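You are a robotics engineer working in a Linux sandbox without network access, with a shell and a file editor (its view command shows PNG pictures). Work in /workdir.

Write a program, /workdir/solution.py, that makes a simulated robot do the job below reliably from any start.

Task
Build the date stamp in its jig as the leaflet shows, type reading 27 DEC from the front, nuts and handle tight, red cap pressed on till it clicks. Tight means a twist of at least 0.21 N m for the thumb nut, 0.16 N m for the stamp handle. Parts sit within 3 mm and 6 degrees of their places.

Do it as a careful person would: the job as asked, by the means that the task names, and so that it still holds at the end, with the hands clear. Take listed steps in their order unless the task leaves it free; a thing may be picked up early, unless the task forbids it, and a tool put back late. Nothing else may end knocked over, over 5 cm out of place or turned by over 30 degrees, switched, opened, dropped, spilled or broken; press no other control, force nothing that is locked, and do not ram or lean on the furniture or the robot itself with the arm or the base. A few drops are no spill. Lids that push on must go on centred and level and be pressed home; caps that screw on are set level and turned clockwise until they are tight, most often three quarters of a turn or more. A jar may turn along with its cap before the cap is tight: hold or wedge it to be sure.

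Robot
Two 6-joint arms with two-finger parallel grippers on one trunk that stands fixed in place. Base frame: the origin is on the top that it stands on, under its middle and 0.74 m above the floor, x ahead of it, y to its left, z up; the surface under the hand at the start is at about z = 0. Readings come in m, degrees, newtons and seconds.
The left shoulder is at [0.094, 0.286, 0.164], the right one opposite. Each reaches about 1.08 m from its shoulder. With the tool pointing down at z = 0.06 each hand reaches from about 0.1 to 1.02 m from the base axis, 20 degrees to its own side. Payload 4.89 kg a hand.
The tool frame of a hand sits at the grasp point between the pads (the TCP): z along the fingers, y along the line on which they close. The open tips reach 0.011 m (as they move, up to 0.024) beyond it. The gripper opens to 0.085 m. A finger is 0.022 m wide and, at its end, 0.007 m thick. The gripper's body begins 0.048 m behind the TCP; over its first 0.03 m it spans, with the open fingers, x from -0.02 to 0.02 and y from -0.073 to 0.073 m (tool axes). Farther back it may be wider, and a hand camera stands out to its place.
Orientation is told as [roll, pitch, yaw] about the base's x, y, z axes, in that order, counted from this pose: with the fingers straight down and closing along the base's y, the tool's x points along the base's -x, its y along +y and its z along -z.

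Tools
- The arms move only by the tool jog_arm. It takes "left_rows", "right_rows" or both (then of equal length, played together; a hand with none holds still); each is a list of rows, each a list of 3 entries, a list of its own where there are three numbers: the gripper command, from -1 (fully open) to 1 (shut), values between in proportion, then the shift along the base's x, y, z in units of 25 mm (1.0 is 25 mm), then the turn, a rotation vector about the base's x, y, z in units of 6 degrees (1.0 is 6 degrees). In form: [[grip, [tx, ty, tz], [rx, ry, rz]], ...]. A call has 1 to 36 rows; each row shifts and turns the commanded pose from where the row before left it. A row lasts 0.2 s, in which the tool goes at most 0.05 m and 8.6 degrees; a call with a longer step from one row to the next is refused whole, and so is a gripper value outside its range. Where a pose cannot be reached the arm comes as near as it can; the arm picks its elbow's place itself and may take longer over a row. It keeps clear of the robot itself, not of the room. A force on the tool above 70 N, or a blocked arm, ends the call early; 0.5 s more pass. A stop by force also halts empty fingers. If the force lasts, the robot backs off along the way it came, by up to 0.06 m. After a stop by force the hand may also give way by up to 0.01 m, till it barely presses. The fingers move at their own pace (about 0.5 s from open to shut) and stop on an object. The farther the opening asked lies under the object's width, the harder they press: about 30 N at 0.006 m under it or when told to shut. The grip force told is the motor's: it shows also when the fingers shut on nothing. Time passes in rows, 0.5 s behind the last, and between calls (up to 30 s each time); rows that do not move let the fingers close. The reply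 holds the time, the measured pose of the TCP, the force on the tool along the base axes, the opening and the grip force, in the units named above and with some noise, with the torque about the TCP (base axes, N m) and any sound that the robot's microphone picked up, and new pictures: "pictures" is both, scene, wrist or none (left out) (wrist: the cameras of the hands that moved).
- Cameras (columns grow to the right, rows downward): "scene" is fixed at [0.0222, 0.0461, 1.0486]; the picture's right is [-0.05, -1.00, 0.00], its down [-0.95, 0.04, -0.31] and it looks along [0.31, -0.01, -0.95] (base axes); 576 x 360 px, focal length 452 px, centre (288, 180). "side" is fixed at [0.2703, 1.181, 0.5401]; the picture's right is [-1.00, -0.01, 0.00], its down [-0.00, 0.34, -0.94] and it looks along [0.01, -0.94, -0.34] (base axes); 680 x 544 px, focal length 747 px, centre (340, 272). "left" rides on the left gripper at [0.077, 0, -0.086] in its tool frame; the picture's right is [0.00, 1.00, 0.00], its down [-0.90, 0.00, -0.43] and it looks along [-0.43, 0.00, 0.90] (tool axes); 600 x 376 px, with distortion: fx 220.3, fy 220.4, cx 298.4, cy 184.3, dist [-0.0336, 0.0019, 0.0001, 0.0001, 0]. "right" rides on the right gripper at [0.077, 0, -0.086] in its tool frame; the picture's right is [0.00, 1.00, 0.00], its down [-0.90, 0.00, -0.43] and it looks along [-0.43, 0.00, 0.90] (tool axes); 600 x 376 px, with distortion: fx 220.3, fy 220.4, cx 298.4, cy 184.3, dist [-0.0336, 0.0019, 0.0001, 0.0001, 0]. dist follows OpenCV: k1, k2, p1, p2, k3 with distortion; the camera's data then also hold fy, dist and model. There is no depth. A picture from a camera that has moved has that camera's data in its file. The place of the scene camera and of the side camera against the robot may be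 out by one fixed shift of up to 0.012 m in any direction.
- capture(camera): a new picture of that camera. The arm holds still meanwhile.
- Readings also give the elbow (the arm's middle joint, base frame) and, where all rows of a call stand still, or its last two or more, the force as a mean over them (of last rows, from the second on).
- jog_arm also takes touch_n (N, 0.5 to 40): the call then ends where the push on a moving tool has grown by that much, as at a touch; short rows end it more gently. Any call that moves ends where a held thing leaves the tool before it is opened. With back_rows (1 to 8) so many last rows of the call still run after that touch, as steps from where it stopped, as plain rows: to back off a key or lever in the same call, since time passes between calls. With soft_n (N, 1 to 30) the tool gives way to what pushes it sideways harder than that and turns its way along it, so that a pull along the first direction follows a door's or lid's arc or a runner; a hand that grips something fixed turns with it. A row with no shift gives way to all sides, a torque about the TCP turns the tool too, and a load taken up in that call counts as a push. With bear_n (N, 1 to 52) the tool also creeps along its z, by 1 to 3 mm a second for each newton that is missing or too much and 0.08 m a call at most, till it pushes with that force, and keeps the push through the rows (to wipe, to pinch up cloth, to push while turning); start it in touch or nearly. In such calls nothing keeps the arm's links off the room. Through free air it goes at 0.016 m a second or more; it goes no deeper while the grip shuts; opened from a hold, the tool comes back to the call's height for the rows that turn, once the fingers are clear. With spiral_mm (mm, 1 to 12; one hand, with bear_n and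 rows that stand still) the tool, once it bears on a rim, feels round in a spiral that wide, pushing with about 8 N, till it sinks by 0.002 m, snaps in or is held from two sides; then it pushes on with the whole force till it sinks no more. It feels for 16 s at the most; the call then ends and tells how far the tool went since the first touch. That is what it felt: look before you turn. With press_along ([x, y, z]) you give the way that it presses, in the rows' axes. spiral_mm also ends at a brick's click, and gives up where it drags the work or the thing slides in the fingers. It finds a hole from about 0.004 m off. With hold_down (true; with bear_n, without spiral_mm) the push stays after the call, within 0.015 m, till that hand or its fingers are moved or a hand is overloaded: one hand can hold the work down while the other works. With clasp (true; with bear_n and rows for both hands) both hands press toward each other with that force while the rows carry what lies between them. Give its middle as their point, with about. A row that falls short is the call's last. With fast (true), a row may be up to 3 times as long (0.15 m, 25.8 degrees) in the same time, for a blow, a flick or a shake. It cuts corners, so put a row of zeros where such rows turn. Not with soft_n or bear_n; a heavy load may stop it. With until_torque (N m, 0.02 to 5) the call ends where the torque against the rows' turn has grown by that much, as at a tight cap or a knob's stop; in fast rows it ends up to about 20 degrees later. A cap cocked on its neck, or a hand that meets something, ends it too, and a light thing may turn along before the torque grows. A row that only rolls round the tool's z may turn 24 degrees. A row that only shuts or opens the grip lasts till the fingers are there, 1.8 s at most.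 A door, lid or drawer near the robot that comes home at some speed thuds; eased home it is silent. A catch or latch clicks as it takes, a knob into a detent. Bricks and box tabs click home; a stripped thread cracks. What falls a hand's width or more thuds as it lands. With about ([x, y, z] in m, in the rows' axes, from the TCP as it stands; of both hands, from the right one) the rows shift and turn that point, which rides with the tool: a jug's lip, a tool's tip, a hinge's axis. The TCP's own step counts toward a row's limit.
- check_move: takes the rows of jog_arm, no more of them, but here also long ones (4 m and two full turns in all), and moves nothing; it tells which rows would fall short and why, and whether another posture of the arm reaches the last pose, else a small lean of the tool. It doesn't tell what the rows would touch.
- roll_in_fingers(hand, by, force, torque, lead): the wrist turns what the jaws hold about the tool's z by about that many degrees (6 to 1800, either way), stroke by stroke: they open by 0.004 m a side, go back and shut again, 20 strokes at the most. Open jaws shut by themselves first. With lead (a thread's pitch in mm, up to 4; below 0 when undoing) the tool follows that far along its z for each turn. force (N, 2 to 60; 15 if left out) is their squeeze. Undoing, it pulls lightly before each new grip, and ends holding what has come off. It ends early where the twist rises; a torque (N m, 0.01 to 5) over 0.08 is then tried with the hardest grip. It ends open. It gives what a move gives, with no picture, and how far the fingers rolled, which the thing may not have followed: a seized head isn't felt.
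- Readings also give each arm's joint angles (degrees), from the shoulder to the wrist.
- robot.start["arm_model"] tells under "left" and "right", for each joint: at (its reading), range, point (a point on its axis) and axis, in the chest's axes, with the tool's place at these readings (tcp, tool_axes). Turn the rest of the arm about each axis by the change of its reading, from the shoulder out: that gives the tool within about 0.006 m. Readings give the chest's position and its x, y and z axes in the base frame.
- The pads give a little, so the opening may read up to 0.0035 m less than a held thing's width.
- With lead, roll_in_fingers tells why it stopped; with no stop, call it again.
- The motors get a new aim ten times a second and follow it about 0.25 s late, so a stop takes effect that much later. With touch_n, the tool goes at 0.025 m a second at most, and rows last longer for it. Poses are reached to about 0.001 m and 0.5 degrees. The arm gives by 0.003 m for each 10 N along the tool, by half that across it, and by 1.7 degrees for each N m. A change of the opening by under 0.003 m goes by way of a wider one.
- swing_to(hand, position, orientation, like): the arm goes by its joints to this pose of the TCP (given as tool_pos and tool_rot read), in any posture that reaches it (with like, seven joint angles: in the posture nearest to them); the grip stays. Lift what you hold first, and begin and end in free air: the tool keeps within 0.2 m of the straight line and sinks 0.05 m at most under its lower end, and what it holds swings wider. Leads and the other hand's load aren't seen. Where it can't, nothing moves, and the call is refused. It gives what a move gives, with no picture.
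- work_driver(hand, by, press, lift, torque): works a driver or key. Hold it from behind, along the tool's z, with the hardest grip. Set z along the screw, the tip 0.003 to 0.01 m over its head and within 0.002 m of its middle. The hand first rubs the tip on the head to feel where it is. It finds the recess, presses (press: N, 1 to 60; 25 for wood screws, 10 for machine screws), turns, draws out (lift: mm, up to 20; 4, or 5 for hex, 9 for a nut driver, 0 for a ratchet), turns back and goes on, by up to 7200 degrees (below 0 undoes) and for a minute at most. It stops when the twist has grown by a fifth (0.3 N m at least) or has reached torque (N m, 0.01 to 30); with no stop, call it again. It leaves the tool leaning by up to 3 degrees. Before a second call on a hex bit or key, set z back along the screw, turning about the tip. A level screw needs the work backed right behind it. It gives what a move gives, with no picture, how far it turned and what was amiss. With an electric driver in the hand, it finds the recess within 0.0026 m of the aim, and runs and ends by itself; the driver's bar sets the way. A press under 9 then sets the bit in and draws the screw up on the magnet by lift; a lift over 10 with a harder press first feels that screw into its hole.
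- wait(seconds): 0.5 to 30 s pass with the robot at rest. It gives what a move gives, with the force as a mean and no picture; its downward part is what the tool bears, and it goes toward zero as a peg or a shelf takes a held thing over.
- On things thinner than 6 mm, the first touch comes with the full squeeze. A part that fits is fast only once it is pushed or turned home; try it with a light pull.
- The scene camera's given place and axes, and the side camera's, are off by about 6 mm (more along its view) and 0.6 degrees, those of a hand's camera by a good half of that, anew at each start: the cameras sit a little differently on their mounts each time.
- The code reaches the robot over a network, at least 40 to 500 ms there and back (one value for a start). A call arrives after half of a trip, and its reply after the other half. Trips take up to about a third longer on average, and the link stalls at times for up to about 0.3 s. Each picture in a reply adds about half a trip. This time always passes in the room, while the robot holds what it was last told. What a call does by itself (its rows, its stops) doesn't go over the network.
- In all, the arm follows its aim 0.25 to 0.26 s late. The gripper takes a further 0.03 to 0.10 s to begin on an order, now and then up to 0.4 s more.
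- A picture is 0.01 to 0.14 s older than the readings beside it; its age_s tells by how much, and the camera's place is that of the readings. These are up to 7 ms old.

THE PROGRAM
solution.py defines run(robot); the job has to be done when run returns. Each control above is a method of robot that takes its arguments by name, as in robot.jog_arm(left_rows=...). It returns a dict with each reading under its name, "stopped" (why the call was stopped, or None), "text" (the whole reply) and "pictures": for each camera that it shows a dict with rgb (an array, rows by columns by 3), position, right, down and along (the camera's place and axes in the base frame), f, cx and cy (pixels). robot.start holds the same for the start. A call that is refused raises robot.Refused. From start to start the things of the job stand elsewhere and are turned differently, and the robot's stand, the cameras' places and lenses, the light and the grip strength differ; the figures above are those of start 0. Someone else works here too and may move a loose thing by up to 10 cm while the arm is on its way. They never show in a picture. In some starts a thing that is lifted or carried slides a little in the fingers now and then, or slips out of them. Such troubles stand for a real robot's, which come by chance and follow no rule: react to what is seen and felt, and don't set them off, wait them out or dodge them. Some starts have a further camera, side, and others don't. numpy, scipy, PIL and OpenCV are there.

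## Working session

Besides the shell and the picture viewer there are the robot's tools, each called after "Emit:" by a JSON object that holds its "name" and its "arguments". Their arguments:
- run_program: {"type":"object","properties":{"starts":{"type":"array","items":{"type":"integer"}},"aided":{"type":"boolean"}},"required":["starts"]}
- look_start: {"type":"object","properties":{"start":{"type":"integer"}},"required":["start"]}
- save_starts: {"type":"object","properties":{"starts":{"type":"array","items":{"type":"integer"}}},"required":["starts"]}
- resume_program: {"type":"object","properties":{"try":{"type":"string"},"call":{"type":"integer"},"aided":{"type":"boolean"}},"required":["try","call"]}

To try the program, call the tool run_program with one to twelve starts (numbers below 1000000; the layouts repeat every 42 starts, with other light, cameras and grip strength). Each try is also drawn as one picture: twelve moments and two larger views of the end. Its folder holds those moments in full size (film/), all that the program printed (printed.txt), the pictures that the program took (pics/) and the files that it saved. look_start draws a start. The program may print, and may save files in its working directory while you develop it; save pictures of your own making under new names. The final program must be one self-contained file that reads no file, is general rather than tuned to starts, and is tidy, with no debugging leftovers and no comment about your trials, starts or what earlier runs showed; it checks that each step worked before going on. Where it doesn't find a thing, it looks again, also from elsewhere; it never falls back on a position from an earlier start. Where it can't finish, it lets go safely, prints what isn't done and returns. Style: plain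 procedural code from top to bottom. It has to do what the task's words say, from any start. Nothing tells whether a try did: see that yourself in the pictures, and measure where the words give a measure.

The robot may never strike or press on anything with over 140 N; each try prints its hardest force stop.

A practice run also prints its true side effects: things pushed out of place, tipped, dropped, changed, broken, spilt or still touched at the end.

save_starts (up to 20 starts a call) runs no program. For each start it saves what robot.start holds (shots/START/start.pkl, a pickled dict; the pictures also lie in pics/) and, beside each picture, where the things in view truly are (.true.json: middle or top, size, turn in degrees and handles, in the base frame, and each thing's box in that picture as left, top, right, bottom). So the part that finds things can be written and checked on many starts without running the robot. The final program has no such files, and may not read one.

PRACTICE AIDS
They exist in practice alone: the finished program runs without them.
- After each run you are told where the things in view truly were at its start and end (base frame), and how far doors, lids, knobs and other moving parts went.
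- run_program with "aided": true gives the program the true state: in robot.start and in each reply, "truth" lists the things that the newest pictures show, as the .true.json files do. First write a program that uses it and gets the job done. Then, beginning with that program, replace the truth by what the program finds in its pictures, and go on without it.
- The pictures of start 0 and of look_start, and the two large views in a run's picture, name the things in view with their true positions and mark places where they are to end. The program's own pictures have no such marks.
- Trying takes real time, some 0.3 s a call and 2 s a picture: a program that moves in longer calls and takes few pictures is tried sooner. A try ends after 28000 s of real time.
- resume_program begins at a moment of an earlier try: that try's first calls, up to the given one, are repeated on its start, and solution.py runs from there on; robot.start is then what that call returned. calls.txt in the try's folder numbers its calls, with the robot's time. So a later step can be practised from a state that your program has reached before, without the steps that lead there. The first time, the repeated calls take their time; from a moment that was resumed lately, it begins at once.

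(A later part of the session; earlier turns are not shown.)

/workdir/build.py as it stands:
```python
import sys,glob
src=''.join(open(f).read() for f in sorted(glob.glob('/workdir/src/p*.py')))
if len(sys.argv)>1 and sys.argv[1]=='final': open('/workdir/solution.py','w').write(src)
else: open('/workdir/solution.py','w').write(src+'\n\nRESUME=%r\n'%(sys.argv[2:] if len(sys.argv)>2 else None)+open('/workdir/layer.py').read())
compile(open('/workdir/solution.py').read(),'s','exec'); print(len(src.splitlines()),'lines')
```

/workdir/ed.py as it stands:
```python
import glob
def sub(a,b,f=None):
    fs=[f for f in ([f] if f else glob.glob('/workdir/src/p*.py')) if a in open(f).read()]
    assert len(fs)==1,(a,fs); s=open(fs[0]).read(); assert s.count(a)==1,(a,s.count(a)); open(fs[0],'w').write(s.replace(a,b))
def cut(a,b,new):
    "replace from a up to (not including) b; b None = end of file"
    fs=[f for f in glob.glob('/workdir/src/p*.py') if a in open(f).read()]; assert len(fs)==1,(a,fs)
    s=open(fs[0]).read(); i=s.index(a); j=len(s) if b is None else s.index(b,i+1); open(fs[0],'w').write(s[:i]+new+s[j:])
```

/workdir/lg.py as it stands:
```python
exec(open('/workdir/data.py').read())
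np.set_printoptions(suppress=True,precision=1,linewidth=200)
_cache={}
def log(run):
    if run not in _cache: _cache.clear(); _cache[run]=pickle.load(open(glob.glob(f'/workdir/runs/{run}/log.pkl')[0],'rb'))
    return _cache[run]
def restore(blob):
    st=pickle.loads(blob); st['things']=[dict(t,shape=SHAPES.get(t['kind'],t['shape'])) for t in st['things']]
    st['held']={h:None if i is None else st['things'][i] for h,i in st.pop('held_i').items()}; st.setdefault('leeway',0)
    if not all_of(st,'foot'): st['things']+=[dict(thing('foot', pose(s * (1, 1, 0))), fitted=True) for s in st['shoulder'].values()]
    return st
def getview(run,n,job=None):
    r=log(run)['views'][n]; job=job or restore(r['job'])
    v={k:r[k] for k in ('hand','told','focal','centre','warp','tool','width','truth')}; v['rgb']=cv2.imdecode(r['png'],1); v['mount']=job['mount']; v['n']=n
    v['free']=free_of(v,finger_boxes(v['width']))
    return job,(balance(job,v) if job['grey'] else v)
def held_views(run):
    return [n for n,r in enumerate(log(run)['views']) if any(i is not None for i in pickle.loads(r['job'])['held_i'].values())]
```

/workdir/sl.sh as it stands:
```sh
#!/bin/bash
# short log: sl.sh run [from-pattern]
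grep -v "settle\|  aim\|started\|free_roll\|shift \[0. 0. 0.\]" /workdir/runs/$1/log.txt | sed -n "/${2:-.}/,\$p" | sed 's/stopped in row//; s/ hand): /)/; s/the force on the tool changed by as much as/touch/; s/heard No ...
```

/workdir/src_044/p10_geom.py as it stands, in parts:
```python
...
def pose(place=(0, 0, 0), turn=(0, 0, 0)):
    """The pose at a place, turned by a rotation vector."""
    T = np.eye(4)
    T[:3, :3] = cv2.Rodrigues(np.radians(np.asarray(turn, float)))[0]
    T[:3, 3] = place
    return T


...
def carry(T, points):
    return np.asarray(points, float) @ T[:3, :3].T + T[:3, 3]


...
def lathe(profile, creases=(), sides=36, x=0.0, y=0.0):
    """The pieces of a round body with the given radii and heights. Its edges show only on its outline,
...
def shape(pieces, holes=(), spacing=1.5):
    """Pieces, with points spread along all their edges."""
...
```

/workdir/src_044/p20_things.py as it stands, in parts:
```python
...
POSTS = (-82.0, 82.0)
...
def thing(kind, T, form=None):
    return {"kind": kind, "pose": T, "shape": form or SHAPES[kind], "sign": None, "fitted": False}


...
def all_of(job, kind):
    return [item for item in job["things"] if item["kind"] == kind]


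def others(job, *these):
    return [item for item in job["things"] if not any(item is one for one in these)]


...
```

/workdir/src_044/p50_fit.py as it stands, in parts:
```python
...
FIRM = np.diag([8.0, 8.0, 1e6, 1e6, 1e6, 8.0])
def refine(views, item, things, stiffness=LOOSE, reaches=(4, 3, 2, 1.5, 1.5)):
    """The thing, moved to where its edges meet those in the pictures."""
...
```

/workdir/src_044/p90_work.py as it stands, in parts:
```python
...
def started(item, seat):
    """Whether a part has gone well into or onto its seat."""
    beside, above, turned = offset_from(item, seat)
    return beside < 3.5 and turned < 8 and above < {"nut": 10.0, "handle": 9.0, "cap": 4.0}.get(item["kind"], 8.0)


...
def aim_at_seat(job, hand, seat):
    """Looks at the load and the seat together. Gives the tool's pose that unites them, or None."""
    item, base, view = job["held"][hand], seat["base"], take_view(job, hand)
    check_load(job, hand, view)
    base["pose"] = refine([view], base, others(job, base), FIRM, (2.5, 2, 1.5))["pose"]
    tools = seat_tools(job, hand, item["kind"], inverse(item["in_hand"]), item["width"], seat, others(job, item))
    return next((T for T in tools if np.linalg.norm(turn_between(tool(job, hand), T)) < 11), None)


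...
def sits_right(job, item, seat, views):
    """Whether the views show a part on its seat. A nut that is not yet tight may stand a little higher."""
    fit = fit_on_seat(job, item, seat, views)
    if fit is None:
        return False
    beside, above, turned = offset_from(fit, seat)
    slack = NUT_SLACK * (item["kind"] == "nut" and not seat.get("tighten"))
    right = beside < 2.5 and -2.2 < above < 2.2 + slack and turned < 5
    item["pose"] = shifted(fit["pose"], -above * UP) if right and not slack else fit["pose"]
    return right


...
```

```bash
cd /workdir; cat > t46.py <<'E'
exec(open('lg.py').read())
np.set_printoptions(precision=2)
res=[]
POST=shape(lathe([(3,62.5),(3,76)],sides=12),spacing=1.0)
for run in sorted(r[5:] for r in glob.glob('runs/0[2-4]*') if r[5:8] in('025','026','029','035','038','039','044')):
    try: L=log(run)
    except Exception: continue
    st=[s for s in L['states']]
    if not st: continue
    ref=all_of(restore(st[0][2]),'frame')[0]['pose']
    for k,s in enumerate(st):
        if 'nut' not in s[0] or k+1>=len(st): continue
        x=POSTS['right' in s[0]]
        before=all_of(restore(st[6][2]),'frame')[0]['pose']
        ns=[n for n,v in enumerate(L['views']) if s[1]<v['call']<=st[k+1][1]]
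        held=[n for n in ns if any(i is not None for i in pickle.loads(L['views'][n]['job'])['held_i'].values())]
        if not held: continue
        seat=carry(ref,(x,0,62))
        # truth of post: the nut's true place in later views
        tr=[np.array(t['centre'])*1000 for n in ns if n>held[-1] for t in L['views'][n]['truth'] if 'nut' in t['name'] and np.hypot(*(np.array(t['centre'])*1000-seat)[:2])<5]
        if not tr: continue
        tr=np.mean(tr,0)
        job,v=getview(run,held[-1]); fr=all_of(job,'frame')[0]; oth=others(job,fr)
        out=[carry(ref,(x,0,0)),carry(before,(x,0,0))]
        out.append(carry(refine([v],fr,oth,FIRM,(2.5,2,1.5))['pose'],(x,0,0)))
        out.append(carry(refine([v],dict(fr,pose=ref),oth,FIRM,(2.5,2,1.5))['pose'],(x,0,0)))
        p=refine([v],thing('frame',ref@pose((x,0,0)),POST),oth,np.diag([1,1,1e6,1e6,1e6,1e6]),(4,3,2,1.5)); out.append(p['pose'][:3,3])
        res.append([np.hypot(*(o-tr)[:2]) for o in out]+[p['length']])
res=np.array(res); print(len(res),'ref before asis anchored postonly'); print(np.percentile(res,[50,75,90,97,100],axis=0))
E
time python3 t46.py
```

```text
94 ref before asis anchored postonly
[[ 0.97  1.02  0.56  0.57  1.14 20.38]
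 [ 1.21  1.43  0.94  1.    1.65 22.04]
 [ 1.55  1.99  1.39  1.25  1.97 23.87]
 [ 1.69  2.5   1.66  1.5   2.27 24.85]
 [ 1.72  2.67  2.28  1.67  2.52 26.6 ]]
real	0m8.143s
user	0m5.161s
sys	0m2.067s
```

```bash
cd /workdir; cat > e1.py <<'E'
from ed import *
sub('''    base["pose"] = refine([view], base, others(job, base), FIRM, (2.5, 2, 1.5))["pose"]
''','''    at_rest = dict(base, pose=base.setdefault("rest", base["pose"]))    # it has only a little play
    base["pose"] = refine([view], at_rest, others(job, base), FIRM, (2.5, 2, 1.5))["pose"]
''')
sub('''    return beside < 3.5 and turned < 8 and''','''    return beside < 6 and turned < 8 and''')
sub('''    right = beside < 2.5 and -2.2 < above < 2.2 + slack and turned < 5''','''    right = beside < 4 and -3.5 < above < 2.2 + slack and turned < 5''')
E
python3 e1.py; python3 build.py
```

```text
1945 lines
```

Emit:
{"name": "run_program", "arguments": {"starts": [338,297,298,299,300,301,303,304], "aided": true}}

```text
start 338: the program ran to its end; ended at 1042 s after 697 calls; force stops 0; side effects: none; picture: runs/045_start338/film.png
truly, at the start (base frame, m): type block letter c middle [0.184, 0.242, 0.026], turned -85.0 degrees; type block seven middle [0.126, 0.11, 0.02], turned 119.0 degrees; type block letter e middle [0.194, 0.129, 0.026], turned -85.0 degrees; type block two middle [0.206, 0.312, 0.02], turned -36.0 degrees; type block letter d middle [0.251, 0.172, 0.026], turned -85.0 degrees; stamp top plate middle [0.334, -0.192, 0.011], turned 107.0 degrees; thumb nut middle [0.16, -0.234, 0.016], turned -85.0 degrees; thumb nut middle [0.165, -0.292, 0.016], turned -85.0 degrees; stamp handle middle [0.171, -0.352, 0.045], turned -85.0 degrees; green staff t-shirt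 middle [0.457, 0.093, 0.044]; date stamp leaflet middle [0.501, -0.327, 0.133], turned -91.0 degrees; type block five middle [0.254, 0.134, 0.026], turned -85.0 degrees; type block letter n middle [0.247, 0.21, 0.026], turned -85.0 degrees; type case middle [0.219, 0.188, 0.013], turned -85.0 degrees
truly, at the end (base frame, m): type block letter c middle [0.21, -0.108, 0.034], turned -90.0 degrees; type block seven middle [0.21, -0.026, 0.034], turned -90.0 degrees; type block letter e middle [0.21, -0.084, 0.034], turned -90.0 degrees; type block two middle [0.209, -0.002, 0.034], turned -89.0 degrees; type block letter d middle [0.21, -0.06, 0.034], turned -90.0 degrees; stamp top plate middle [0.21, -0.055, 0.064], turned -89.0 degrees; thumb nut middle [0.209, 0.027, 0.069], turned 3.0 degrees; thumb nut middle [0.21, -0.137, 0.069], turned 170.0 degrees; stamp handle middle [0.21, -0.055, 0.099], turned 31.0 degrees; red handle cap middle [0.21, -0.055, 0.136], turned -29.0 degrees; date stamp leaflet middle [0.501, -0.327, 0.133], turned -91.0 degrees; light switch rocker middle [0.635, 0.4, 0.453], turned to 7.0 degrees (shut -7.0, open 7.0); stamp parts board middle [0.198, -0.319, 0.011], turned -85.0 degrees; type block letter n middle [0.246, 0.209, 0.026], turned -86.0 degrees; type case middle [0.217, 0.188, 0.013], turned -86.0 degrees; type block five middle [0.252, 0.133, 0.026], turned -85.0 degrees
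truly, parts that move: light switch rocker turns from -7 (shut) to 7 (open) degrees: 7 at the start, 7 to 7 on the way, 7 at the end
type block 2: fitted
type block 7: fitted
type block D: fitted
type block E: fitted
type block C: fitted
top plate: fitted
left thumb nut: fitted
right thumb nut: fitted
handle: fitted
red cap: fitted

start 297: the program ran to its end; ended at 1226 s after 834 calls; force stops 0; side effects: none; picture: runs/045_start297/film.png
truly, at the start (base frame, m): type block letter c middle [0.315, 0.36, 0.026], turned -93.0 degrees; type block seven middle [0.215, 0.031, 0.02], turned -174.0 degrees; type block letter e middle [0.308, 0.246, 0.026], turned -93.0 degrees; type block two middle [0.21, 0.297, 0.02], turned 8.0 degrees; type block letter d middle [0.322, 0.195, 0.02], turned 12.0 degrees; stamp top plate middle [0.215, -0.254, 0.011], turned -91.0 degrees; thumb nut middle [0.28, -0.147, 0.016], turned -90.0 degrees; thumb nut middle [0.28, -0.205, 0.016], turned -90.0 degrees; stamp handle middle [0.28, -0.265, 0.045], turned -90.0 degrees; red handle cap middle [0.28, -0.323, 0.016], turned -90.0 degrees; date stamp leaflet middle [0.569, -0.194, 0.133], turned -99.0 degrees; green staff t-shirt middle [0.557, 0.193, 0.044]; type block letter n middle [0.372, 0.319, 0.026], turned -93.0 degrees; door lever middle [0.776, 0.861, 0.281], turned to -0.0 degrees (shut 0.0, open 40.0); candle rack middle [0.555, -0.215, 0.773], turned -90.0 degrees; stamp parts board middle [0.31, -0.235, 0.011], turned -90.0 degrees
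truly, at the end (base frame, m): type block letter c middle [0.311, -0.008, 0.034], turned -90.0 degrees; type block seven middle [0.31, 0.074, 0.034], turned -90.0 degrees; type block letter e middle [0.31, 0.016, 0.034], turned -90.0 degrees; type block two middle [0.309, 0.098, 0.034], turned -90.0 degrees; type block letter d middle [0.31, 0.04, 0.034], turned -89.0 degrees; stamp top plate middle [0.31, 0.045, 0.064], turned -90.0 degrees; thumb nut middle [0.31, 0.127, 0.069], turned 66.0 degrees; thumb nut middle [0.311, -0.037, 0.069], turned -35.0 degrees; stamp handle middle [0.31, 0.045, 0.099], turned 157.0 degrees; red handle cap middle [0.31, 0.045, 0.136], turned -31.0 degrees; type block letter n middle [0.373, 0.319, 0.026], turned -93.0 degrees; type block one middle [0.311, 0.284, 0.026], turned -93.0 degrees; type case middle [0.342, 0.301, 0.013], turned -93.0 degrees; date stamp leaflet middle [0.569, -0.194, 0.133], turned -99.0 degrees; type block five middle [0.368, 0.243, 0.026], turned -93.0 degrees; stamp parts board middle [0.31, -0.235, 0.011], turned -90.0 degrees
truly, parts that move: door lever turns from 0 (shut) to 40 (open) degrees: -0 at the start, -0 to -0 on the way, -0 at the end
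type block 2: the block slipped out of the fingers; looking again
type block 2: the block slipped out of the fingers; looking again
type block 2: fitted
type block 7: fitted
type block D: fitted
type block E: fitted
type block C: fitted
top plate: fitted
left thumb nut: fitted
right thumb nut: the fingers missed the nut; looking again
right thumb nut: fitted
handle: the handle slipped out of the fingers; looking again
handle: fitted
red cap: fitted

start 298: the program ran to its end; ended at 1204 s after 755 calls; force stops 0; side effects: none; picture: runs/045_start298/film.png
truly, at the start (base frame, m): type block letter c middle [0.171, 0.376, 0.026], turned -84.0 degrees; type block seven middle [0.104, 0.061, 0.02], turned 72.0 degrees; type block letter e middle [0.184, 0.263, 0.026], turned -84.0 degrees; type block two middle [0.286, 0.16, 0.02], turned 134.0 degrees; type block letter d middle [0.239, 0.307, 0.026], turned -84.0 degrees; stamp top plate middle [0.284, -0.294, 0.017], turned -51.0 degrees; thumb nut middle [0.174, -0.161, 0.016], turned -125.0 degrees; thumb nut middle [0.167, -0.218, 0.016], turned -48.0 degrees; stamp handle middle [0.18, -0.272, 0.045], turned -91.0 degrees; red handle cap middle [0.178, -0.33, 0.016], turned -91.0 degrees; green staff t-shirt middle [0.457, 0.193, 0.044]; date stamp leaflet middle [0.5, -0.183, 0.133], turned -88.0 degrees; door lever middle [0.676, 0.861, 0.281], turned to -0.0 degrees (shut 0.0, open 40.0); stamp frame middle [0.21, 0.045, 0.048], turned -90.0 degrees; blue stamp jig middle [0.21, 0.045, 0.014], turned -90.0 degrees; type block five middle [0.243, 0.269, 0.026], turned -84.0 degrees
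truly, at the end (base frame, m): type block letter c middle [0.211, -0.008, 0.034], turned -90.0 degrees; type block seven middle [0.21, 0.075, 0.034], turned -90.0 degrees; type block letter e middle [0.211, 0.017, 0.034], turned -90.0 degrees; type block two middle [0.21, 0.099, 0.034], turned -89.0 degrees; type block letter d middle [0.21, 0.04, 0.034], turned -90.0 degrees; stamp top plate middle [0.21, 0.045, 0.064], turned 90.0 degrees; thumb nut middle [0.209, 0.127, 0.069], turned 97.0 degrees; thumb nut middle [0.21, -0.037, 0.069], turned -52.0 degrees; stamp handle middle [0.21, 0.045, 0.099], turned -99.0 degrees; red handle cap middle [0.21, 0.045, 0.136], turned 90.0 degrees; date stamp leaflet middle [0.5, -0.183, 0.133], turned -88.0 degrees; type block letter n middle [0.214, 0.321, 0.026], turned -108.0 degrees; green staff t-shirt middle [0.457, 0.193, 0.044]; type case middle [0.18, 0.313, 0.013], turned -108.0 degrees; stamp parts board middle [0.21, -0.243, 0.011], turned -91.0 degrees; type block five middle [0.19, 0.249, 0.026], turned -108.0 degrees
truly, parts that move: door lever turns from 0 (shut) to 40 (open) degrees: -0 at the start, -0 to -0 on the way, -0 at the end
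type block 2: fitted
type block 7: fitted
type block D: fitted
type block E: fitted
type block C: fitted
top plate: fitted
left thumb nut: fitted
right thumb nut: fitted
handle: the handle slipped out of the fingers; looking again
handle: fitted
red cap: fitted

start 299: the program ran to its end; ended at 1000 s after 678 calls; force stops 0; side effects: none; picture: runs/045_start299/film.png
truly, at the start (base frame, m): type block letter c middle [0.227, 0.288, 0.026], turned -89.0 degrees; type block seven middle [0.39, 0.261, 0.02], turned 102.0 degrees; type block letter e middle [0.23, 0.174, 0.026], turned -89.0 degrees; type block two middle [0.096, 0.011, 0.02], turned -169.0 degrees; type block letter d middle [0.289, 0.214, 0.026], turned -89.0 degrees; stamp top plate middle [0.384, -0.267, 0.011], turned -64.0 degrees; thumb nut middle [0.238, -0.19, 0.016], turned 125.0 degrees; thumb nut middle [0.23, -0.255, 0.016], turned -90.0 degrees; stamp handle middle [0.23, -0.315, 0.045], turned -90.0 degrees; red handle cap middle [0.219, -0.397, 0.016], turned 38.0 degrees; date stamp leaflet middle [0.554, -0.239, 0.133], turned -91.0 degrees; green staff t-shirt middle [0.507, 0.143, 0.044]; type block letter n middle [0.288, 0.252, 0.026], turned -89.0 degrees; type block five middle [0.29, 0.176, 0.026], turned -89.0 degrees; type case middle [0.258, 0.232, 0.013], turned -89.0 degrees; type block one middle [0.229, 0.212, 0.026], turned -89.0 degrees
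truly, at the end (base frame, m): type block letter c middle [0.26, -0.058, 0.034], turned -90.0 degrees; type block seven middle [0.259, 0.024, 0.034], turned -90.0 degrees; type block letter e middle [0.26, -0.034, 0.034], turned -90.0 degrees; type block two middle [0.26, 0.048, 0.034], turned -90.0 degrees; type block letter d middle [0.26, -0.01, 0.034], turned -90.0 degrees; stamp top plate middle [0.26, -0.005, 0.064], turned 91.0 degrees; thumb nut middle [0.26, 0.077, 0.069], turned -136.0 degrees; thumb nut middle [0.261, -0.087, 0.069], turned -41.0 degrees; stamp handle middle [0.26, -0.005, 0.099], turned 67.0 degrees; red handle cap middle [0.26, -0.005, 0.136], turned -149.0 degrees; date stamp leaflet middle [0.554, -0.239, 0.133], turned -91.0 degrees; type block letter n middle [0.288, 0.252, 0.026], turned -89.0 degrees; stamp parts board middle [0.26, -0.285, 0.011], turned -90.0 degrees; type case middle [0.258, 0.232, 0.013], turned -89.0 degrees; type block one middle [0.229, 0.212, 0.026], turned -89.0 degrees; type block five middle [0.29, 0.176, 0.026], turned -89.0 degrees
type block 2: fitted
type block 7: fitted
type block D: fitted
type block E: fitted
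type block C: fitted
top plate: fitted
left thumb nut: fitted
right thumb nut: fitted
handle: fitted
red cap: fitted

start 300: the program ran to its end; ended at 1045 s after 705 calls; force stops 0; side effects: none; picture: runs/045_start300/film.png
truly, at the start (base frame, m): type block letter c middle [0.243, 0.325, 0.026], turned -75.0 degrees; type block seven middle [0.158, 0.26, 0.02], turned 58.0 degrees; type block letter e middle [0.272, 0.215, 0.026], turned -75.0 degrees; type block two middle [0.392, 0.175, 0.02], turned -67.0 degrees; type block letter d middle [0.321, 0.267, 0.026], turned -75.0 degrees; stamp top plate middle [0.257, -0.429, 0.011], turned 12.0 degrees; thumb nut middle [0.216, -0.203, 0.016], turned -2.0 degrees; thumb nut middle [0.231, -0.248, 0.016], turned -90.0 degrees; stamp handle middle [0.231, -0.308, 0.045], turned -90.0 degrees; red handle cap middle [0.231, -0.366, 0.016], turned -90.0 degrees; date stamp leaflet middle [0.51, -0.242, 0.133], turned -101.0 degrees; type block letter n middle [0.311, 0.303, 0.026], turned -75.0 degrees; green staff t-shirt middle [0.507, 0.143, 0.044]; type block five middle [0.33, 0.23, 0.026], turned -75.0 degrees; type case middle [0.287, 0.277, 0.013], turned -75.0 degrees; type block one middle [0.263, 0.251, 0.026], turned -75.0 degrees
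truly, at the end (base frame, m): type block letter c middle [0.26, -0.058, 0.034], turned -90.0 degrees; type block seven middle [0.26, 0.023, 0.034], turned -90.0 degrees; type block letter e middle [0.26, -0.034, 0.034], turned -90.0 degrees; type block two middle [0.259, 0.048, 0.034], turned -90.0 degrees; type block letter d middle [0.26, -0.01, 0.034], turned -90.0 degrees; stamp top plate middle [0.26, -0.006, 0.064], turned 90.0 degrees; thumb nut middle [0.26, 0.077, 0.069], turned 144.0 degrees; thumb nut middle [0.26, -0.087, 0.069], turned -72.0 degrees; stamp handle middle [0.26, -0.006, 0.099], turned 100.0 degrees; red handle cap middle [0.26, -0.006, 0.136], turned 44.0 degrees; date stamp leaflet middle [0.51, -0.242, 0.133], turned -101.0 degrees; type block letter n middle [0.311, 0.303, 0.026], turned -75.0 degrees; type case middle [0.286, 0.277, 0.013], turned -75.0 degrees; type block five middle [0.33, 0.23, 0.026], turned -75.0 degrees; type block one middle [0.262, 0.251, 0.026], turned -75.0 degrees; stamp parts board middle [0.261, -0.278, 0.011], turned -90.0 degrees
type block 2: fitted
type block 7: fitted
type block D: fitted
type block E: fitted
type block C: fitted
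top plate: fitted
left thumb nut: fitted
right thumb nut: fitted
handle: fitted
red cap: fitted

start 301: the program ran to its end; ended at 1163 s after 799 calls; force stops 0; side effects: none; picture: runs/045_start301/film.png
truly, at the start (base frame, m): type block letter c middle [0.277, 0.358, 0.026], turned -91.0 degrees; type block seven middle [0.421, 0.278, 0.02], turned 128.0 degrees; type block letter e middle [0.276, 0.244, 0.026], turned -91.0 degrees; type block two middle [0.228, 0.046, 0.02], turned -2.0 degrees; type block letter d middle [0.336, 0.281, 0.026], turned -91.0 degrees; stamp top plate middle [0.403, -0.295, 0.016], turned -125.0 degrees; thumb nut middle [0.28, -0.147, 0.016], turned -90.0 degrees; thumb nut middle [0.28, -0.205, 0.016], turned -90.0 degrees; stamp handle middle [0.28, -0.265, 0.045], turned -90.0 degrees; red handle cap middle [0.252, -0.448, 0.008], turned -95.0 degrees; type block letter n middle [0.337, 0.319, 0.026], turned -91.0 degrees; date stamp leaflet middle [0.592, -0.258, 0.133], turned -92.0 degrees; green staff t-shirt middle [0.557, 0.193, 0.044]; type block five middle [0.336, 0.243, 0.026], turned -91.0 degrees; type case middle [0.307, 0.301, 0.013], turned -91.0 degrees; type block one middle [0.276, 0.282, 0.026], turned -91.0 degrees
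truly, at the end (base frame, m): type block letter c middle [0.31, -0.008, 0.034], turned -90.0 degrees; type block seven middle [0.311, 0.074, 0.034], turned -90.0 degrees; type block letter e middle [0.31, 0.016, 0.034], turned -90.0 degrees; type block two middle [0.31, 0.098, 0.034], turned -90.0 degrees; type block letter d middle [0.311, 0.04, 0.034], turned -90.0 degrees; stamp top plate middle [0.31, 0.045, 0.064], turned -90.0 degrees; thumb nut middle [0.31, -0.037, 0.069], turned -70.0 degrees; thumb nut middle [0.31, 0.127, 0.069], turned -59.0 degrees; stamp handle middle [0.31, 0.045, 0.099], turned 114.0 degrees; red handle cap middle [0.31, 0.045, 0.136], turned -72.0 degrees; type block letter n middle [0.336, 0.32, 0.026], turned -91.0 degrees; date stamp leaflet middle [0.592, -0.258, 0.133], turned -92.0 degrees; type case middle [0.306, 0.301, 0.013], turned -91.0 degrees; type block one middle [0.276, 0.282, 0.026], turned -91.0 degrees; type block five middle [0.336, 0.244, 0.026], turned -91.0 degrees; stamp parts board middle [0.31, -0.235, 0.011], turned -90.0 degrees
truly, parts that move: light switch rocker turns from -7 (shut) to 7 (open) degrees: 7 at the start, 7 to 7 on the way, 7 at the end
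type block 2: fitted
type block 7: fitted
type block D: fitted
type block E: fitted
type block C: fitted
top plate: fitted
left thumb nut: the fingers missed the nut; looking again
left thumb nut: fitted
right thumb nut: fitted
handle: fitted
red cap: fitted

start 303: the program ran to its end; ended at 1151 s after 792 calls; force stops 0; side effects: none; picture: runs/045_start303/film.png
truly, at the start (base frame, m): type block letter c middle [0.354, 0.331, 0.026], turned -88.0 degrees; type block seven middle [0.419, 0.414, 0.02], turned 39.0 degrees; type block letter e middle [0.358, 0.217, 0.026], turned -88.0 degrees; type block two middle [0.279, 0.371, 0.02], turned 89.0 degrees; type block letter d middle [0.416, 0.257, 0.026], turned -88.0 degrees; stamp top plate middle [0.438, -0.227, 0.022], turned -44.0 degrees; thumb nut middle [0.33, -0.147, 0.016], turned -90.0 degrees; thumb nut middle [0.33, -0.205, 0.016], turned -90.0 degrees; stamp handle middle [0.33, -0.265, 0.045], turned -90.0 degrees; red handle cap middle [0.31, -0.339, 0.016], turned -62.0 degrees; date stamp leaflet middle [0.646, -0.221, 0.133], turned -88.0 degrees; green staff t-shirt middle [0.607, 0.193, 0.044]; type block letter n middle [0.415, 0.295, 0.026], turned -88.0 degrees; stamp parts board middle [0.36, -0.235, 0.011], turned -90.0 degrees; type block five middle [0.418, 0.219, 0.026], turned -88.0 degrees; type case middle [0.386, 0.275, 0.013], turned -88.0 degrees
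truly, at the end (base frame, m): type block letter c middle [0.361, -0.009, 0.034], turned -90.0 degrees; type block seven middle [0.36, 0.073, 0.034], turned -89.0 degrees; type block letter e middle [0.361, 0.016, 0.034], turned -90.0 degrees; type block two middle [0.36, 0.097, 0.034], turned -90.0 degrees; type block letter d middle [0.36, 0.04, 0.034], turned -90.0 degrees; stamp top plate middle [0.36, 0.045, 0.064], turned 90.0 degrees; thumb nut middle [0.36, 0.127, 0.069], turned 91.0 degrees; thumb nut middle [0.36, -0.037, 0.069], turned 16.0 degrees; stamp handle middle [0.36, 0.045, 0.099], turned 107.0 degrees; red handle cap middle [0.36, 0.045, 0.136], turned -17.0 degrees; type block letter n middle [0.415, 0.296, 0.026], turned -88.0 degrees; type block one middle [0.357, 0.256, 0.026], turned -88.0 degrees; type case middle [0.386, 0.276, 0.013], turned -88.0 degrees; stamp parts board middle [0.36, -0.235, 0.011], turned -90.0 degrees; type block five middle [0.418, 0.22, 0.026], turned -88.0 degrees; date stamp leaflet middle [0.646, -0.221, 0.133], turned -88.0 degrees
type block 2: fitted
type block 7: the block slipped out of the fingers; looking again
type block 7: fitted
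type block D: the block slipped out of the fingers; looking again
type block D: fitted
type block E: fitted
type block C: fitted
top plate: fitted
left thumb nut: the nut slipped out of the fingers; looking again
left thumb nut: fitted
right thumb nut: fitted
handle: fitted
red cap: fitted

start 304: the program ran to its end; ended at 871 s after 601 calls; force stops 0; side effects: none; picture: runs/045_start304/film.png
truly, at the start (base frame, m): type block letter c middle [0.29, 0.322, 0.026], turned -85.0 degrees; type block seven middle [0.392, -0.005, 0.02], turned 163.0 degrees; type block letter e middle [0.3, 0.209, 0.026], turned -85.0 degrees; type block two middle [0.233, 0.202, 0.02], turned 97.0 degrees; type block letter d middle [0.356, 0.252, 0.026], turned -85.0 degrees; stamp top plate middle [0.383, -0.239, 0.016], turned 76.0 degrees; thumb nut middle [0.276, -0.175, 0.016], turned -4.0 degrees; thumb nut middle [0.28, -0.255, 0.016], turned -90.0 degrees; stamp handle middle [0.28, -0.315, 0.045], turned -90.0 degrees; red handle cap middle [0.201, -0.42, 0.008], turned -22.0 degrees; date stamp leaflet middle [0.579, -0.315, 0.133], turned -96.0 degrees; stamp parts board middle [0.31, -0.285, 0.011], turned -90.0 degrees; stamp frame middle [0.31, -0.005, 0.048], turned -90.0 degrees; green staff t-shirt middle [0.557, 0.143, 0.044]; blue stamp jig middle [0.31, -0.005, 0.014], turned -90.0 degrees; type block letter n middle [0.353, 0.29, 0.026], turned -85.0 degrees
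truly, at the end (base frame, m): type block letter c middle [0.311, -0.058, 0.034], turned -90.0 degrees; type block seven middle [0.31, 0.025, 0.034], turned -90.0 degrees; type block letter e middle [0.31, -0.033, 0.034], turned -89.0 degrees; type block two middle [0.309, 0.048, 0.034], turned -90.0 degrees; type block letter d middle [0.31, -0.01, 0.034], turned -90.0 degrees; stamp top plate middle [0.31, -0.004, 0.064], turned 90.0 degrees; thumb nut middle [0.31, 0.077, 0.069], turned 60.0 degrees; thumb nut middle [0.31, -0.087, 0.069], turned -66.0 degrees; stamp handle middle [0.31, -0.004, 0.099], turned 113.0 degrees; red handle cap middle [0.31, -0.004, 0.136], turned -4.0 degrees; date stamp leaflet middle [0.579, -0.315, 0.133], turned -96.0 degrees; type block letter n middle [0.353, 0.289, 0.026], turned -85.0 degrees; stamp parts board middle [0.31, -0.285, 0.011], turned -90.0 degrees; type case middle [0.325, 0.268, 0.013], turned -85.0 degrees; type block one middle [0.297, 0.246, 0.026], turned -85.0 degrees; type block five middle [0.36, 0.214, 0.026], turned -85.0 degrees
type block 2: fitted
type block 7: fitted
type block D: fitted
type block E: fitted
type block C: fitted
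top plate: fitted
left thumb nut: fitted
right thumb nut: fitted
handle: fitted
red cap: fitted
```

```bash
cd /workdir; for r in 044_start308 045_start297 045_start301; do echo == $r; ./sl.sh $r . 190 | grep -B5 -A4 "squeeze raised" ; done; grep -h " grasp width" runs/04[45]*/log.txt | awk '{print $5}' | sort -n | uniq -c | awk '{printf "%s:%s ",$2,$1}'
```

```text
== 044_start308
== 045_start297
== 045_start301
7.6:1 7.8:1 8.0:1 19.9:2 20.2:1 23.6:3 23.7:5 23.8:10 23.9:15 24.0:21 24.1:27 24.2:12 24.3:3 24.4:1 24.5:2 24.8:1 25.8:4 25.9:7 26.0:8 26.1:11 26.2:4 26.3:2 26.4:3 26.5:1 26.6:2 26.9:3 27.0:4 27.1:3 27.2:1 27.3:5 27.4:6 27.5:4 27.6:5 27.7:7 27.8:2 27.9:9 28.0:8 28.1:12 28.2:5 28.3:5 29.3:1 31.4:1 31.5:2 31.6:7 31.7:5 31.8:4 31.9:5 32.1:1 32.3:1 33.1:2 33.3:1 33.4:2 33.5:2 33.6:4 33.7:2 33.9:3 34.0:2 34.1:2 34.2:1 
```

```bash
cd /workdir; for r in 044_start308 045_start297 045_start301; do echo == $r; cat runs/$r/log.txt | cut -c1-170 | grep -B6 -A4 "fingers missed" ; done
```

```text
== 044_start308
[293 362s] == install left thumb nut
[293 362s]  plan cpu 0.5 right direct=True plain=True w28 open46 cost-0.3 lean 0 roll 57 grip [ 0.   0.  29.1]
[299 367s]  sight v[65, 66] nut at [ 268.3 -137.8   15.5] tilt 0 s0.78  ERR [ 0.3  1.2 -0.5] tilt 0 cpu 0.2
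[299 367s]  plan cpu 0.2 right direct=True plain=True w28 open46 cost-0.3 lean 0 roll 59 grip [ 0.   0.  29.1]
[303 370s]  confirm nut at [ 268.3 -137.8   15.5] tilt 0 s0.79  ERR [ 0.3  1.2 -0.5] tilt 0
[305 374s]   settle n0 [0.6 0.2 0.3] [-0.1  0.1  0. ]
[307 377s] grasp raised the fingers missed the nut
[317 386s] search_near cpu 0 [ 268.3 -137.8   15.5] ['nut at [ 269.2 -229.2   15.5] tilt 0 s0.80', 'nut at [ 284.  -189.4   15.5] tilt 0 s0.78']
[317 386s]  plan cpu 0.6 right direct=True plain=True w28 open46 cost-0.2 lean 0 roll 18 grip [ 0.   0.  29.1]
[323 391s]  sight v[71, 72] nut at [ 284.1 -189.1   15.5] tilt 0 s0.74  ERR [ 0.1  0.9 -0.5] tilt 0 cpu 0.2
[323 391s]  plan cpu 0.2 right direct=True plain=True w28 open46 cost-0.3 lean 0 roll 14 grip [ 0.   0.  29.1]
== 045_start297
[513 681s] == install right thumb nut
[513 681s]  plan cpu 0.4 right direct=True plain=True w28 open46 cost-0.3 lean 0 roll 41 grip [ 0.   0.  29.1]
[519 687s]  sight v[110, 111] nut at [ 280.3 -204.6   15.5] tilt 0 s0.75  ERR [ 0.3  0.4 -0.5] tilt 0 cpu 0.2
[519 687s]  plan cpu 0.1 right direct=True plain=True w28 open46 cost-0.3 lean 0 roll 48 grip [ 0.   0.  29.1]
[523 690s]  confirm nut at [ 280.1 -204.5   15.5] tilt 0 s0.76  ERR [ 0.1  0.5 -0.5] tilt 0
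[526 695s]   settle n1 [ 0.3  0.3 -0.2] [-0.2  0.1 -0.2]
[528 698s] grasp raised the fingers missed the nut
[538 706s] search_near cpu 0 [ 280.1 -204.5   15.5] ['nut at [ 329.  -263.2   15.5] tilt 0 s0.76']
[538 706s]  plan cpu 5.2 right direct=False plain=False w28 open46 cost9.6 lean 35 roll 36 grip [ -6.  -10.4  27.5]
[544 718s]  sight v[116, 117] nut at [ 329.5 -262.7   15.5] tilt 0 s0.76  ERR [ 0.5  0.3 -0.5] tilt 0 cpu 0.2
[544 718s]  plan cpu 4.9 right direct=False plain=False w28 open46 cost9.4 lean 35 roll 39 grip [ -6.  -10.4  27.5]
== 045_start301
[308 359s]    stop jog_arm {'touch_n': 4} stopped in row 7 (right hand): the force on the tool changed by as much as  heard None F [0.4, 0.9, 0.5] Tz -0.03 z 100.4  
[308 361s]   started True [0.9 9.2 0.2]
[308 361s]   started True [0.9 9.2 0.2]
[308 361s]  lower_onto True
[308 361s]   free_roll 1 300 roll 154 -153.6
[308 361s]   free_roll -1 12 roll 154 -153.6
[314 381s] run_down raised the fingers missed the nut
[327 396s] search_near cpu 0 [310.5 127.   78.9] ['nut at [305.3  92.2  69.5] tilt 180 s0.83']
[327 396s]  plan cpu 0.8 right direct=True plain=True w28 open46 cost-0.1 lean 0 roll 46 grip [ 0.   0.  29.1]
[335 404s]  sight v[74, 75] nut at [ 280.1 -205.    15.5] tilt 0 s0.74  ERR [ 0.1  0.  -0.5] tilt 0 cpu 0.2
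[335 404s]  plan cpu 0.3 right direct=True plain=True w28 open46 cost-0.3 lean 0 roll 56 grip [ 0.   0.  29.1]
```

```bash
cd /workdir; ls runs/045_start301 | head; sed -n '306,316p' runs/045_start301/calls.txt | cut -c1-260; cat runs/045_start301/log.txt | cut -c1-170 | grep -B16 "fingers missed" | head -12; grep -h "started True" runs/0[34]*/log.txt | awk '{print $0}' | sed 's/.*\[ *\([-0-9.]*\) *\([-0-9.]*\) *\([-0-9.]*\) *\]$/\2/' | awk '{printf "%d\n",$1}' | sort -n | uniq -c | tr '\n' ' '
```

```text
calls.txt
film
film.png
log.pkl
log.txt
pics
printed.txt
solution.py
306 357.7 s capture
307 358.9 s jog_arm
308 360.8 s jog_arm
309 368.7 s jog_arm
310 369.7 s jog_arm
311 370.6 s jog_arm
312 374.5 s jog_arm
313 380.1 s jog_arm
314 381.0 s jog_arm
315 382.3 s jog_arm
316 383.2 s jog_arm
[301 342s]   aim [ -0.4   0.5 -19. ] base [310.4  44.8   0. ]  ERR [0.4 0.8 2.5] tilt 0 dyaw 0.0
[302 343s]   settle n0 [-0.4  0.1  0.1] [ 0.2 -0.  -0.1]
[303 343s]    stop jog_arm {'touch_n': 4} stopped in row 5 (right hand): the force on the tool changed by as much as  heard None F [0.4, 0.1, -0.4] Tz 0.02 z 104.5  
[303 345s]   started False [ 0.4 13.3  0.2]
[304 345s]    bear {'bear_n': 8, 'spiral_mm': 3} {'right_tool_pos': [0.3165, 0.1275, 0.0936], 'right_contact_force': [-1.1, -2.2, 1.5]}
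[304 345s]    stop jog_arm {'bear_n': 8, 'spiral_mm': 3} stopped in row 3 (right hand): it sank and bears again, or is held from two heard None F [-1.1, -2.2, 1.5] Tz -0.
[304 356s]   started False [6.1 2.4 0.7]
[306 358s]   load v70 shift [0. 0. 0.] turn [0. 0. 0.]  ERR [ 1.4  1.2 -5.2] tilt 4 Fz -0.5
[306 358s]   aim [ -5.7  -0.9 -22.3] base [310.8  45.    0. ]  ERR [-0.2 -0.   2.5] tilt 0 dyaw 0.0
[307 359s]   settle n0 [0.2 0.4 0. ] [0.1 0.2 0.1]
[308 359s]    stop jog_arm {'touch_n': 4} stopped in row 7 (right hand): the force on the tool changed by as much as  heard None F [0.4, 0.9, 0.5] Tz -0.03 z 100.4  
[308 361s]   started True [0.9 9.2 0.2]
      2 -4       3 -3       2 -2       6 -1     742 0     103 1      21 2       8 3      11 4     147 5      45 6      37 7       2 9 
```

```bash
cd /workdir; cat > t47.py <<'E'
import glob,re
for f in sorted(glob.glob('runs/0[2-4]*/log.txt')):
    if int(f[5:8])<23: continue
    seq=[];step=None
    for l in open(f):
        m=re.search(r'== install (.*)',l)
        if m: step=m[1]; seq=[]
        if "bear {'bear_n': 8" in l: seq.append('S')
        m=re.search(r'started (\w+) \[(.*)\]',l)
        if m and (not seq or seq[-1]!=m[1][0]+m[2]): seq.append(m[1][0]+m[2])
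        if ' grasp width' in l: seq=[]
        if ' lower_onto ' in l:
            s=[x for x in seq]
            if sum(x[0]=='F' for x in s)>1 or 'True' not in l or ('S' not in s and any(x[0]=='F' for x in s)): print(f[5:17],step,s,l.split('lower_onto')[1].strip()[:50])
E
python3 t47.py | cut -c1-260
```

```text
023_start112 red cap ['F0.7 4.8 0. ', 'T 0.2 -0.8  0.3'] True
025_start133 top plate ['F0.3 8.6 0.4', 'T0.1 2.2 0.2'] True
025_start133 left thumb nut ['F 1.3 13.7  0.4', 'T1.  5.6 0.5'] True
025_start133 red cap ['F0.5 4.5 0.5', 'T 0.5 -0.8  0.4'] True
025_start135 right thumb nut [] raised the nut slipped out of the fingers
025_start136 left thumb nut ['F 1.5 14.3  0.4', 'T0.5 5.9 0.2'] True
025_start136 handle ['F 0.7 12.6  0.4', 'T3.2 6.2 0.4'] True
025_start137 type block 7 [] raised the block slipped out of the fingers
025_start137 right thumb nut [] raised the nut slipped out of the fingers
025_start137 right thumb nut ['F 0.5 13.   0.2', 'T1.6 5.  0.3'] True
025_start138 left thumb nut ['F 0.6 13.   0.2', 'T0.8 5.5 0.6'] True
025_start138 red cap ['F0.3 5.5 0.2', 'T1.7 0.5 0.6'] True
025_start139 right thumb nut ['F 1.1 14.2  0.1', 'T0.8 5.7 0.3'] True
025_start139 handle ['F 1.9 13.2  0. ', 'T0.6 5.5 0.6'] True
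025_start141 left thumb nut ['F 1.5 13.9  0.2', 'T1.3 5.6 0.6'] True
025_start141 handle ['F 0.2 12.7  0. ', 'T0.7 5.5 0.4'] True
025_start142 type block 7 [] raised the block slipped out of the fingers
025_start142 red cap ['F0.5 5.  0.2', 'T 0.2 -1.   0.3'] True
026_start145 right thumb nut ['F 0.8 12.7  0.6', 'T0.4 5.8 1. '] True
026_start147 red cap ['F0.7 4.5 0.3', 'T 1.1 -0.6  0.6'] True
026_start148 left thumb nut ['F 0.4 14.7  0.2', 'T2.4 3.6 0.3'] True
026_start148 right thumb nut [] raised the nut slipped out of the fingers
026_start149 handle ['F 1.  12.9  0.4', 'T0.8 5.2 0.5'] True
026_start150 type block 2 [] raised the block slipped out of the fingers
026_start150 right thumb nut [] raised the nut slipped out of the fingers
026_start150 right thumb nut ['F 0.2 13.5  0.1', 'T1.9 6.2 0.1'] True
026_start150 red cap ['F0.7 5.4 0.4', 'T 0.7 -1.1  0.3'] True
026_start151 handle ['F 0.7 11.7  0.1', 'T2.1 5.1 0.5'] True
026_start151 red cap ['F1.8 6.  0.4', 'T 0.3 -1.2  0.4'] True
029_start160 top plate ['F 0.2 11.8  0.3', 'F 1.  12.1  0.3', 'T 0.8 -1.2  0.5'] True
031_start166 top plate ['F 1.  21.4  0.4', 'S', 'F1.1 9.3 2.6', 'F 0.7 14.9  0.4', 'F 0.7 16.4  0.2', 'F 1.  11.4  0.6'] False
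031_start166 right thumb nut [] raised the nut slipped out of the fingers
031_start166 handle [] raised the handle slipped out of the fingers
035_start196 handle [] raised the handle slipped out of the fingers
035_start201 type block 2 [] raised the block slipped out of the fingers
035_start240 handle [] raised the handle slipped out of the fingers
038_start212 right thumb nut ['F 1.  18.4  0.3', 'S', 'F 0.4 14.3  0.1', 'F 0.8 19.2  0.4', 'S', 'F 1.  17.3  0.3', 'F 0.8 20.9  0.2', 'S', 'F 1.  17.9  0.2', 'F 0.4 18.2  0.5', 'S', 'F 0.5 16.9  0. '] False
038_start212 right thumb nut ['F 0.4 19.8  0.2', 'S', 'F 0.8 17.   0.5', 'F 1.2 19.1  0.1', 'S', 'F 1.1 16.9  0.9', 'F 0.6 20.8  0.2', 'S', 'F 0.8 17.8  0.4', 'F 1.3 19.6  0.3', 'S', 'F 0.9 16.7  0.3'] False
038_start216 top plate [] raised the plate slipped out of the fingers
038_start243 type block E ['F 0.5 15.3  0.3', 'T 0.5 -0.1  0.3'] True
038_start249 top plate ['F0.9 8.1 0.2', 'T1.2 1.3 0.3'] True
039_start254 handle ['F 0.3 13.5  0.1', 'S', 'F5.4 5.4 0.8', 'F 0.6 14.6  0.1', 'S', 'T0.8 3.  0.2'] True
039_start265 handle [] raised the handle slipped out of the fingers
044_start296 left thumb nut ['F4.  7.5 0. '] raised the nut slipped out of the fingers
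044_start327 top plate ['F 0.6 10.3  9.3', 'T0.3 1.1 0.2'] True
044_start334 red cap [] raised the cap slipped out of the fingers
045_start297 type block 2 [] raised the block slipped out of the fingers
045_start297 handle [] raised the handle slipped out of the fingers
045_start301 left thumb nut ['F 0.4 13.3  0.2', 'S', 'F6.1 2.4 0.7', 'T0.9 9.2 0.2'] True
045_start303 type block 7 [] raised the block slipped out of the fingers
045_start303 type block D [] raised the block slipped out of the fingers
045_start303 left thumb nut [] raised the nut slipped out of the fingers
```

```bash
cd /workdir; cat > e1.py <<'E'
from ed import *
sub('''    return beside < 6 and turned < 8 and''','''    return beside < 4.5 and turned < 8 and''')
E
python3 e1.py; python3 build.py
```

```text
1945 lines
```

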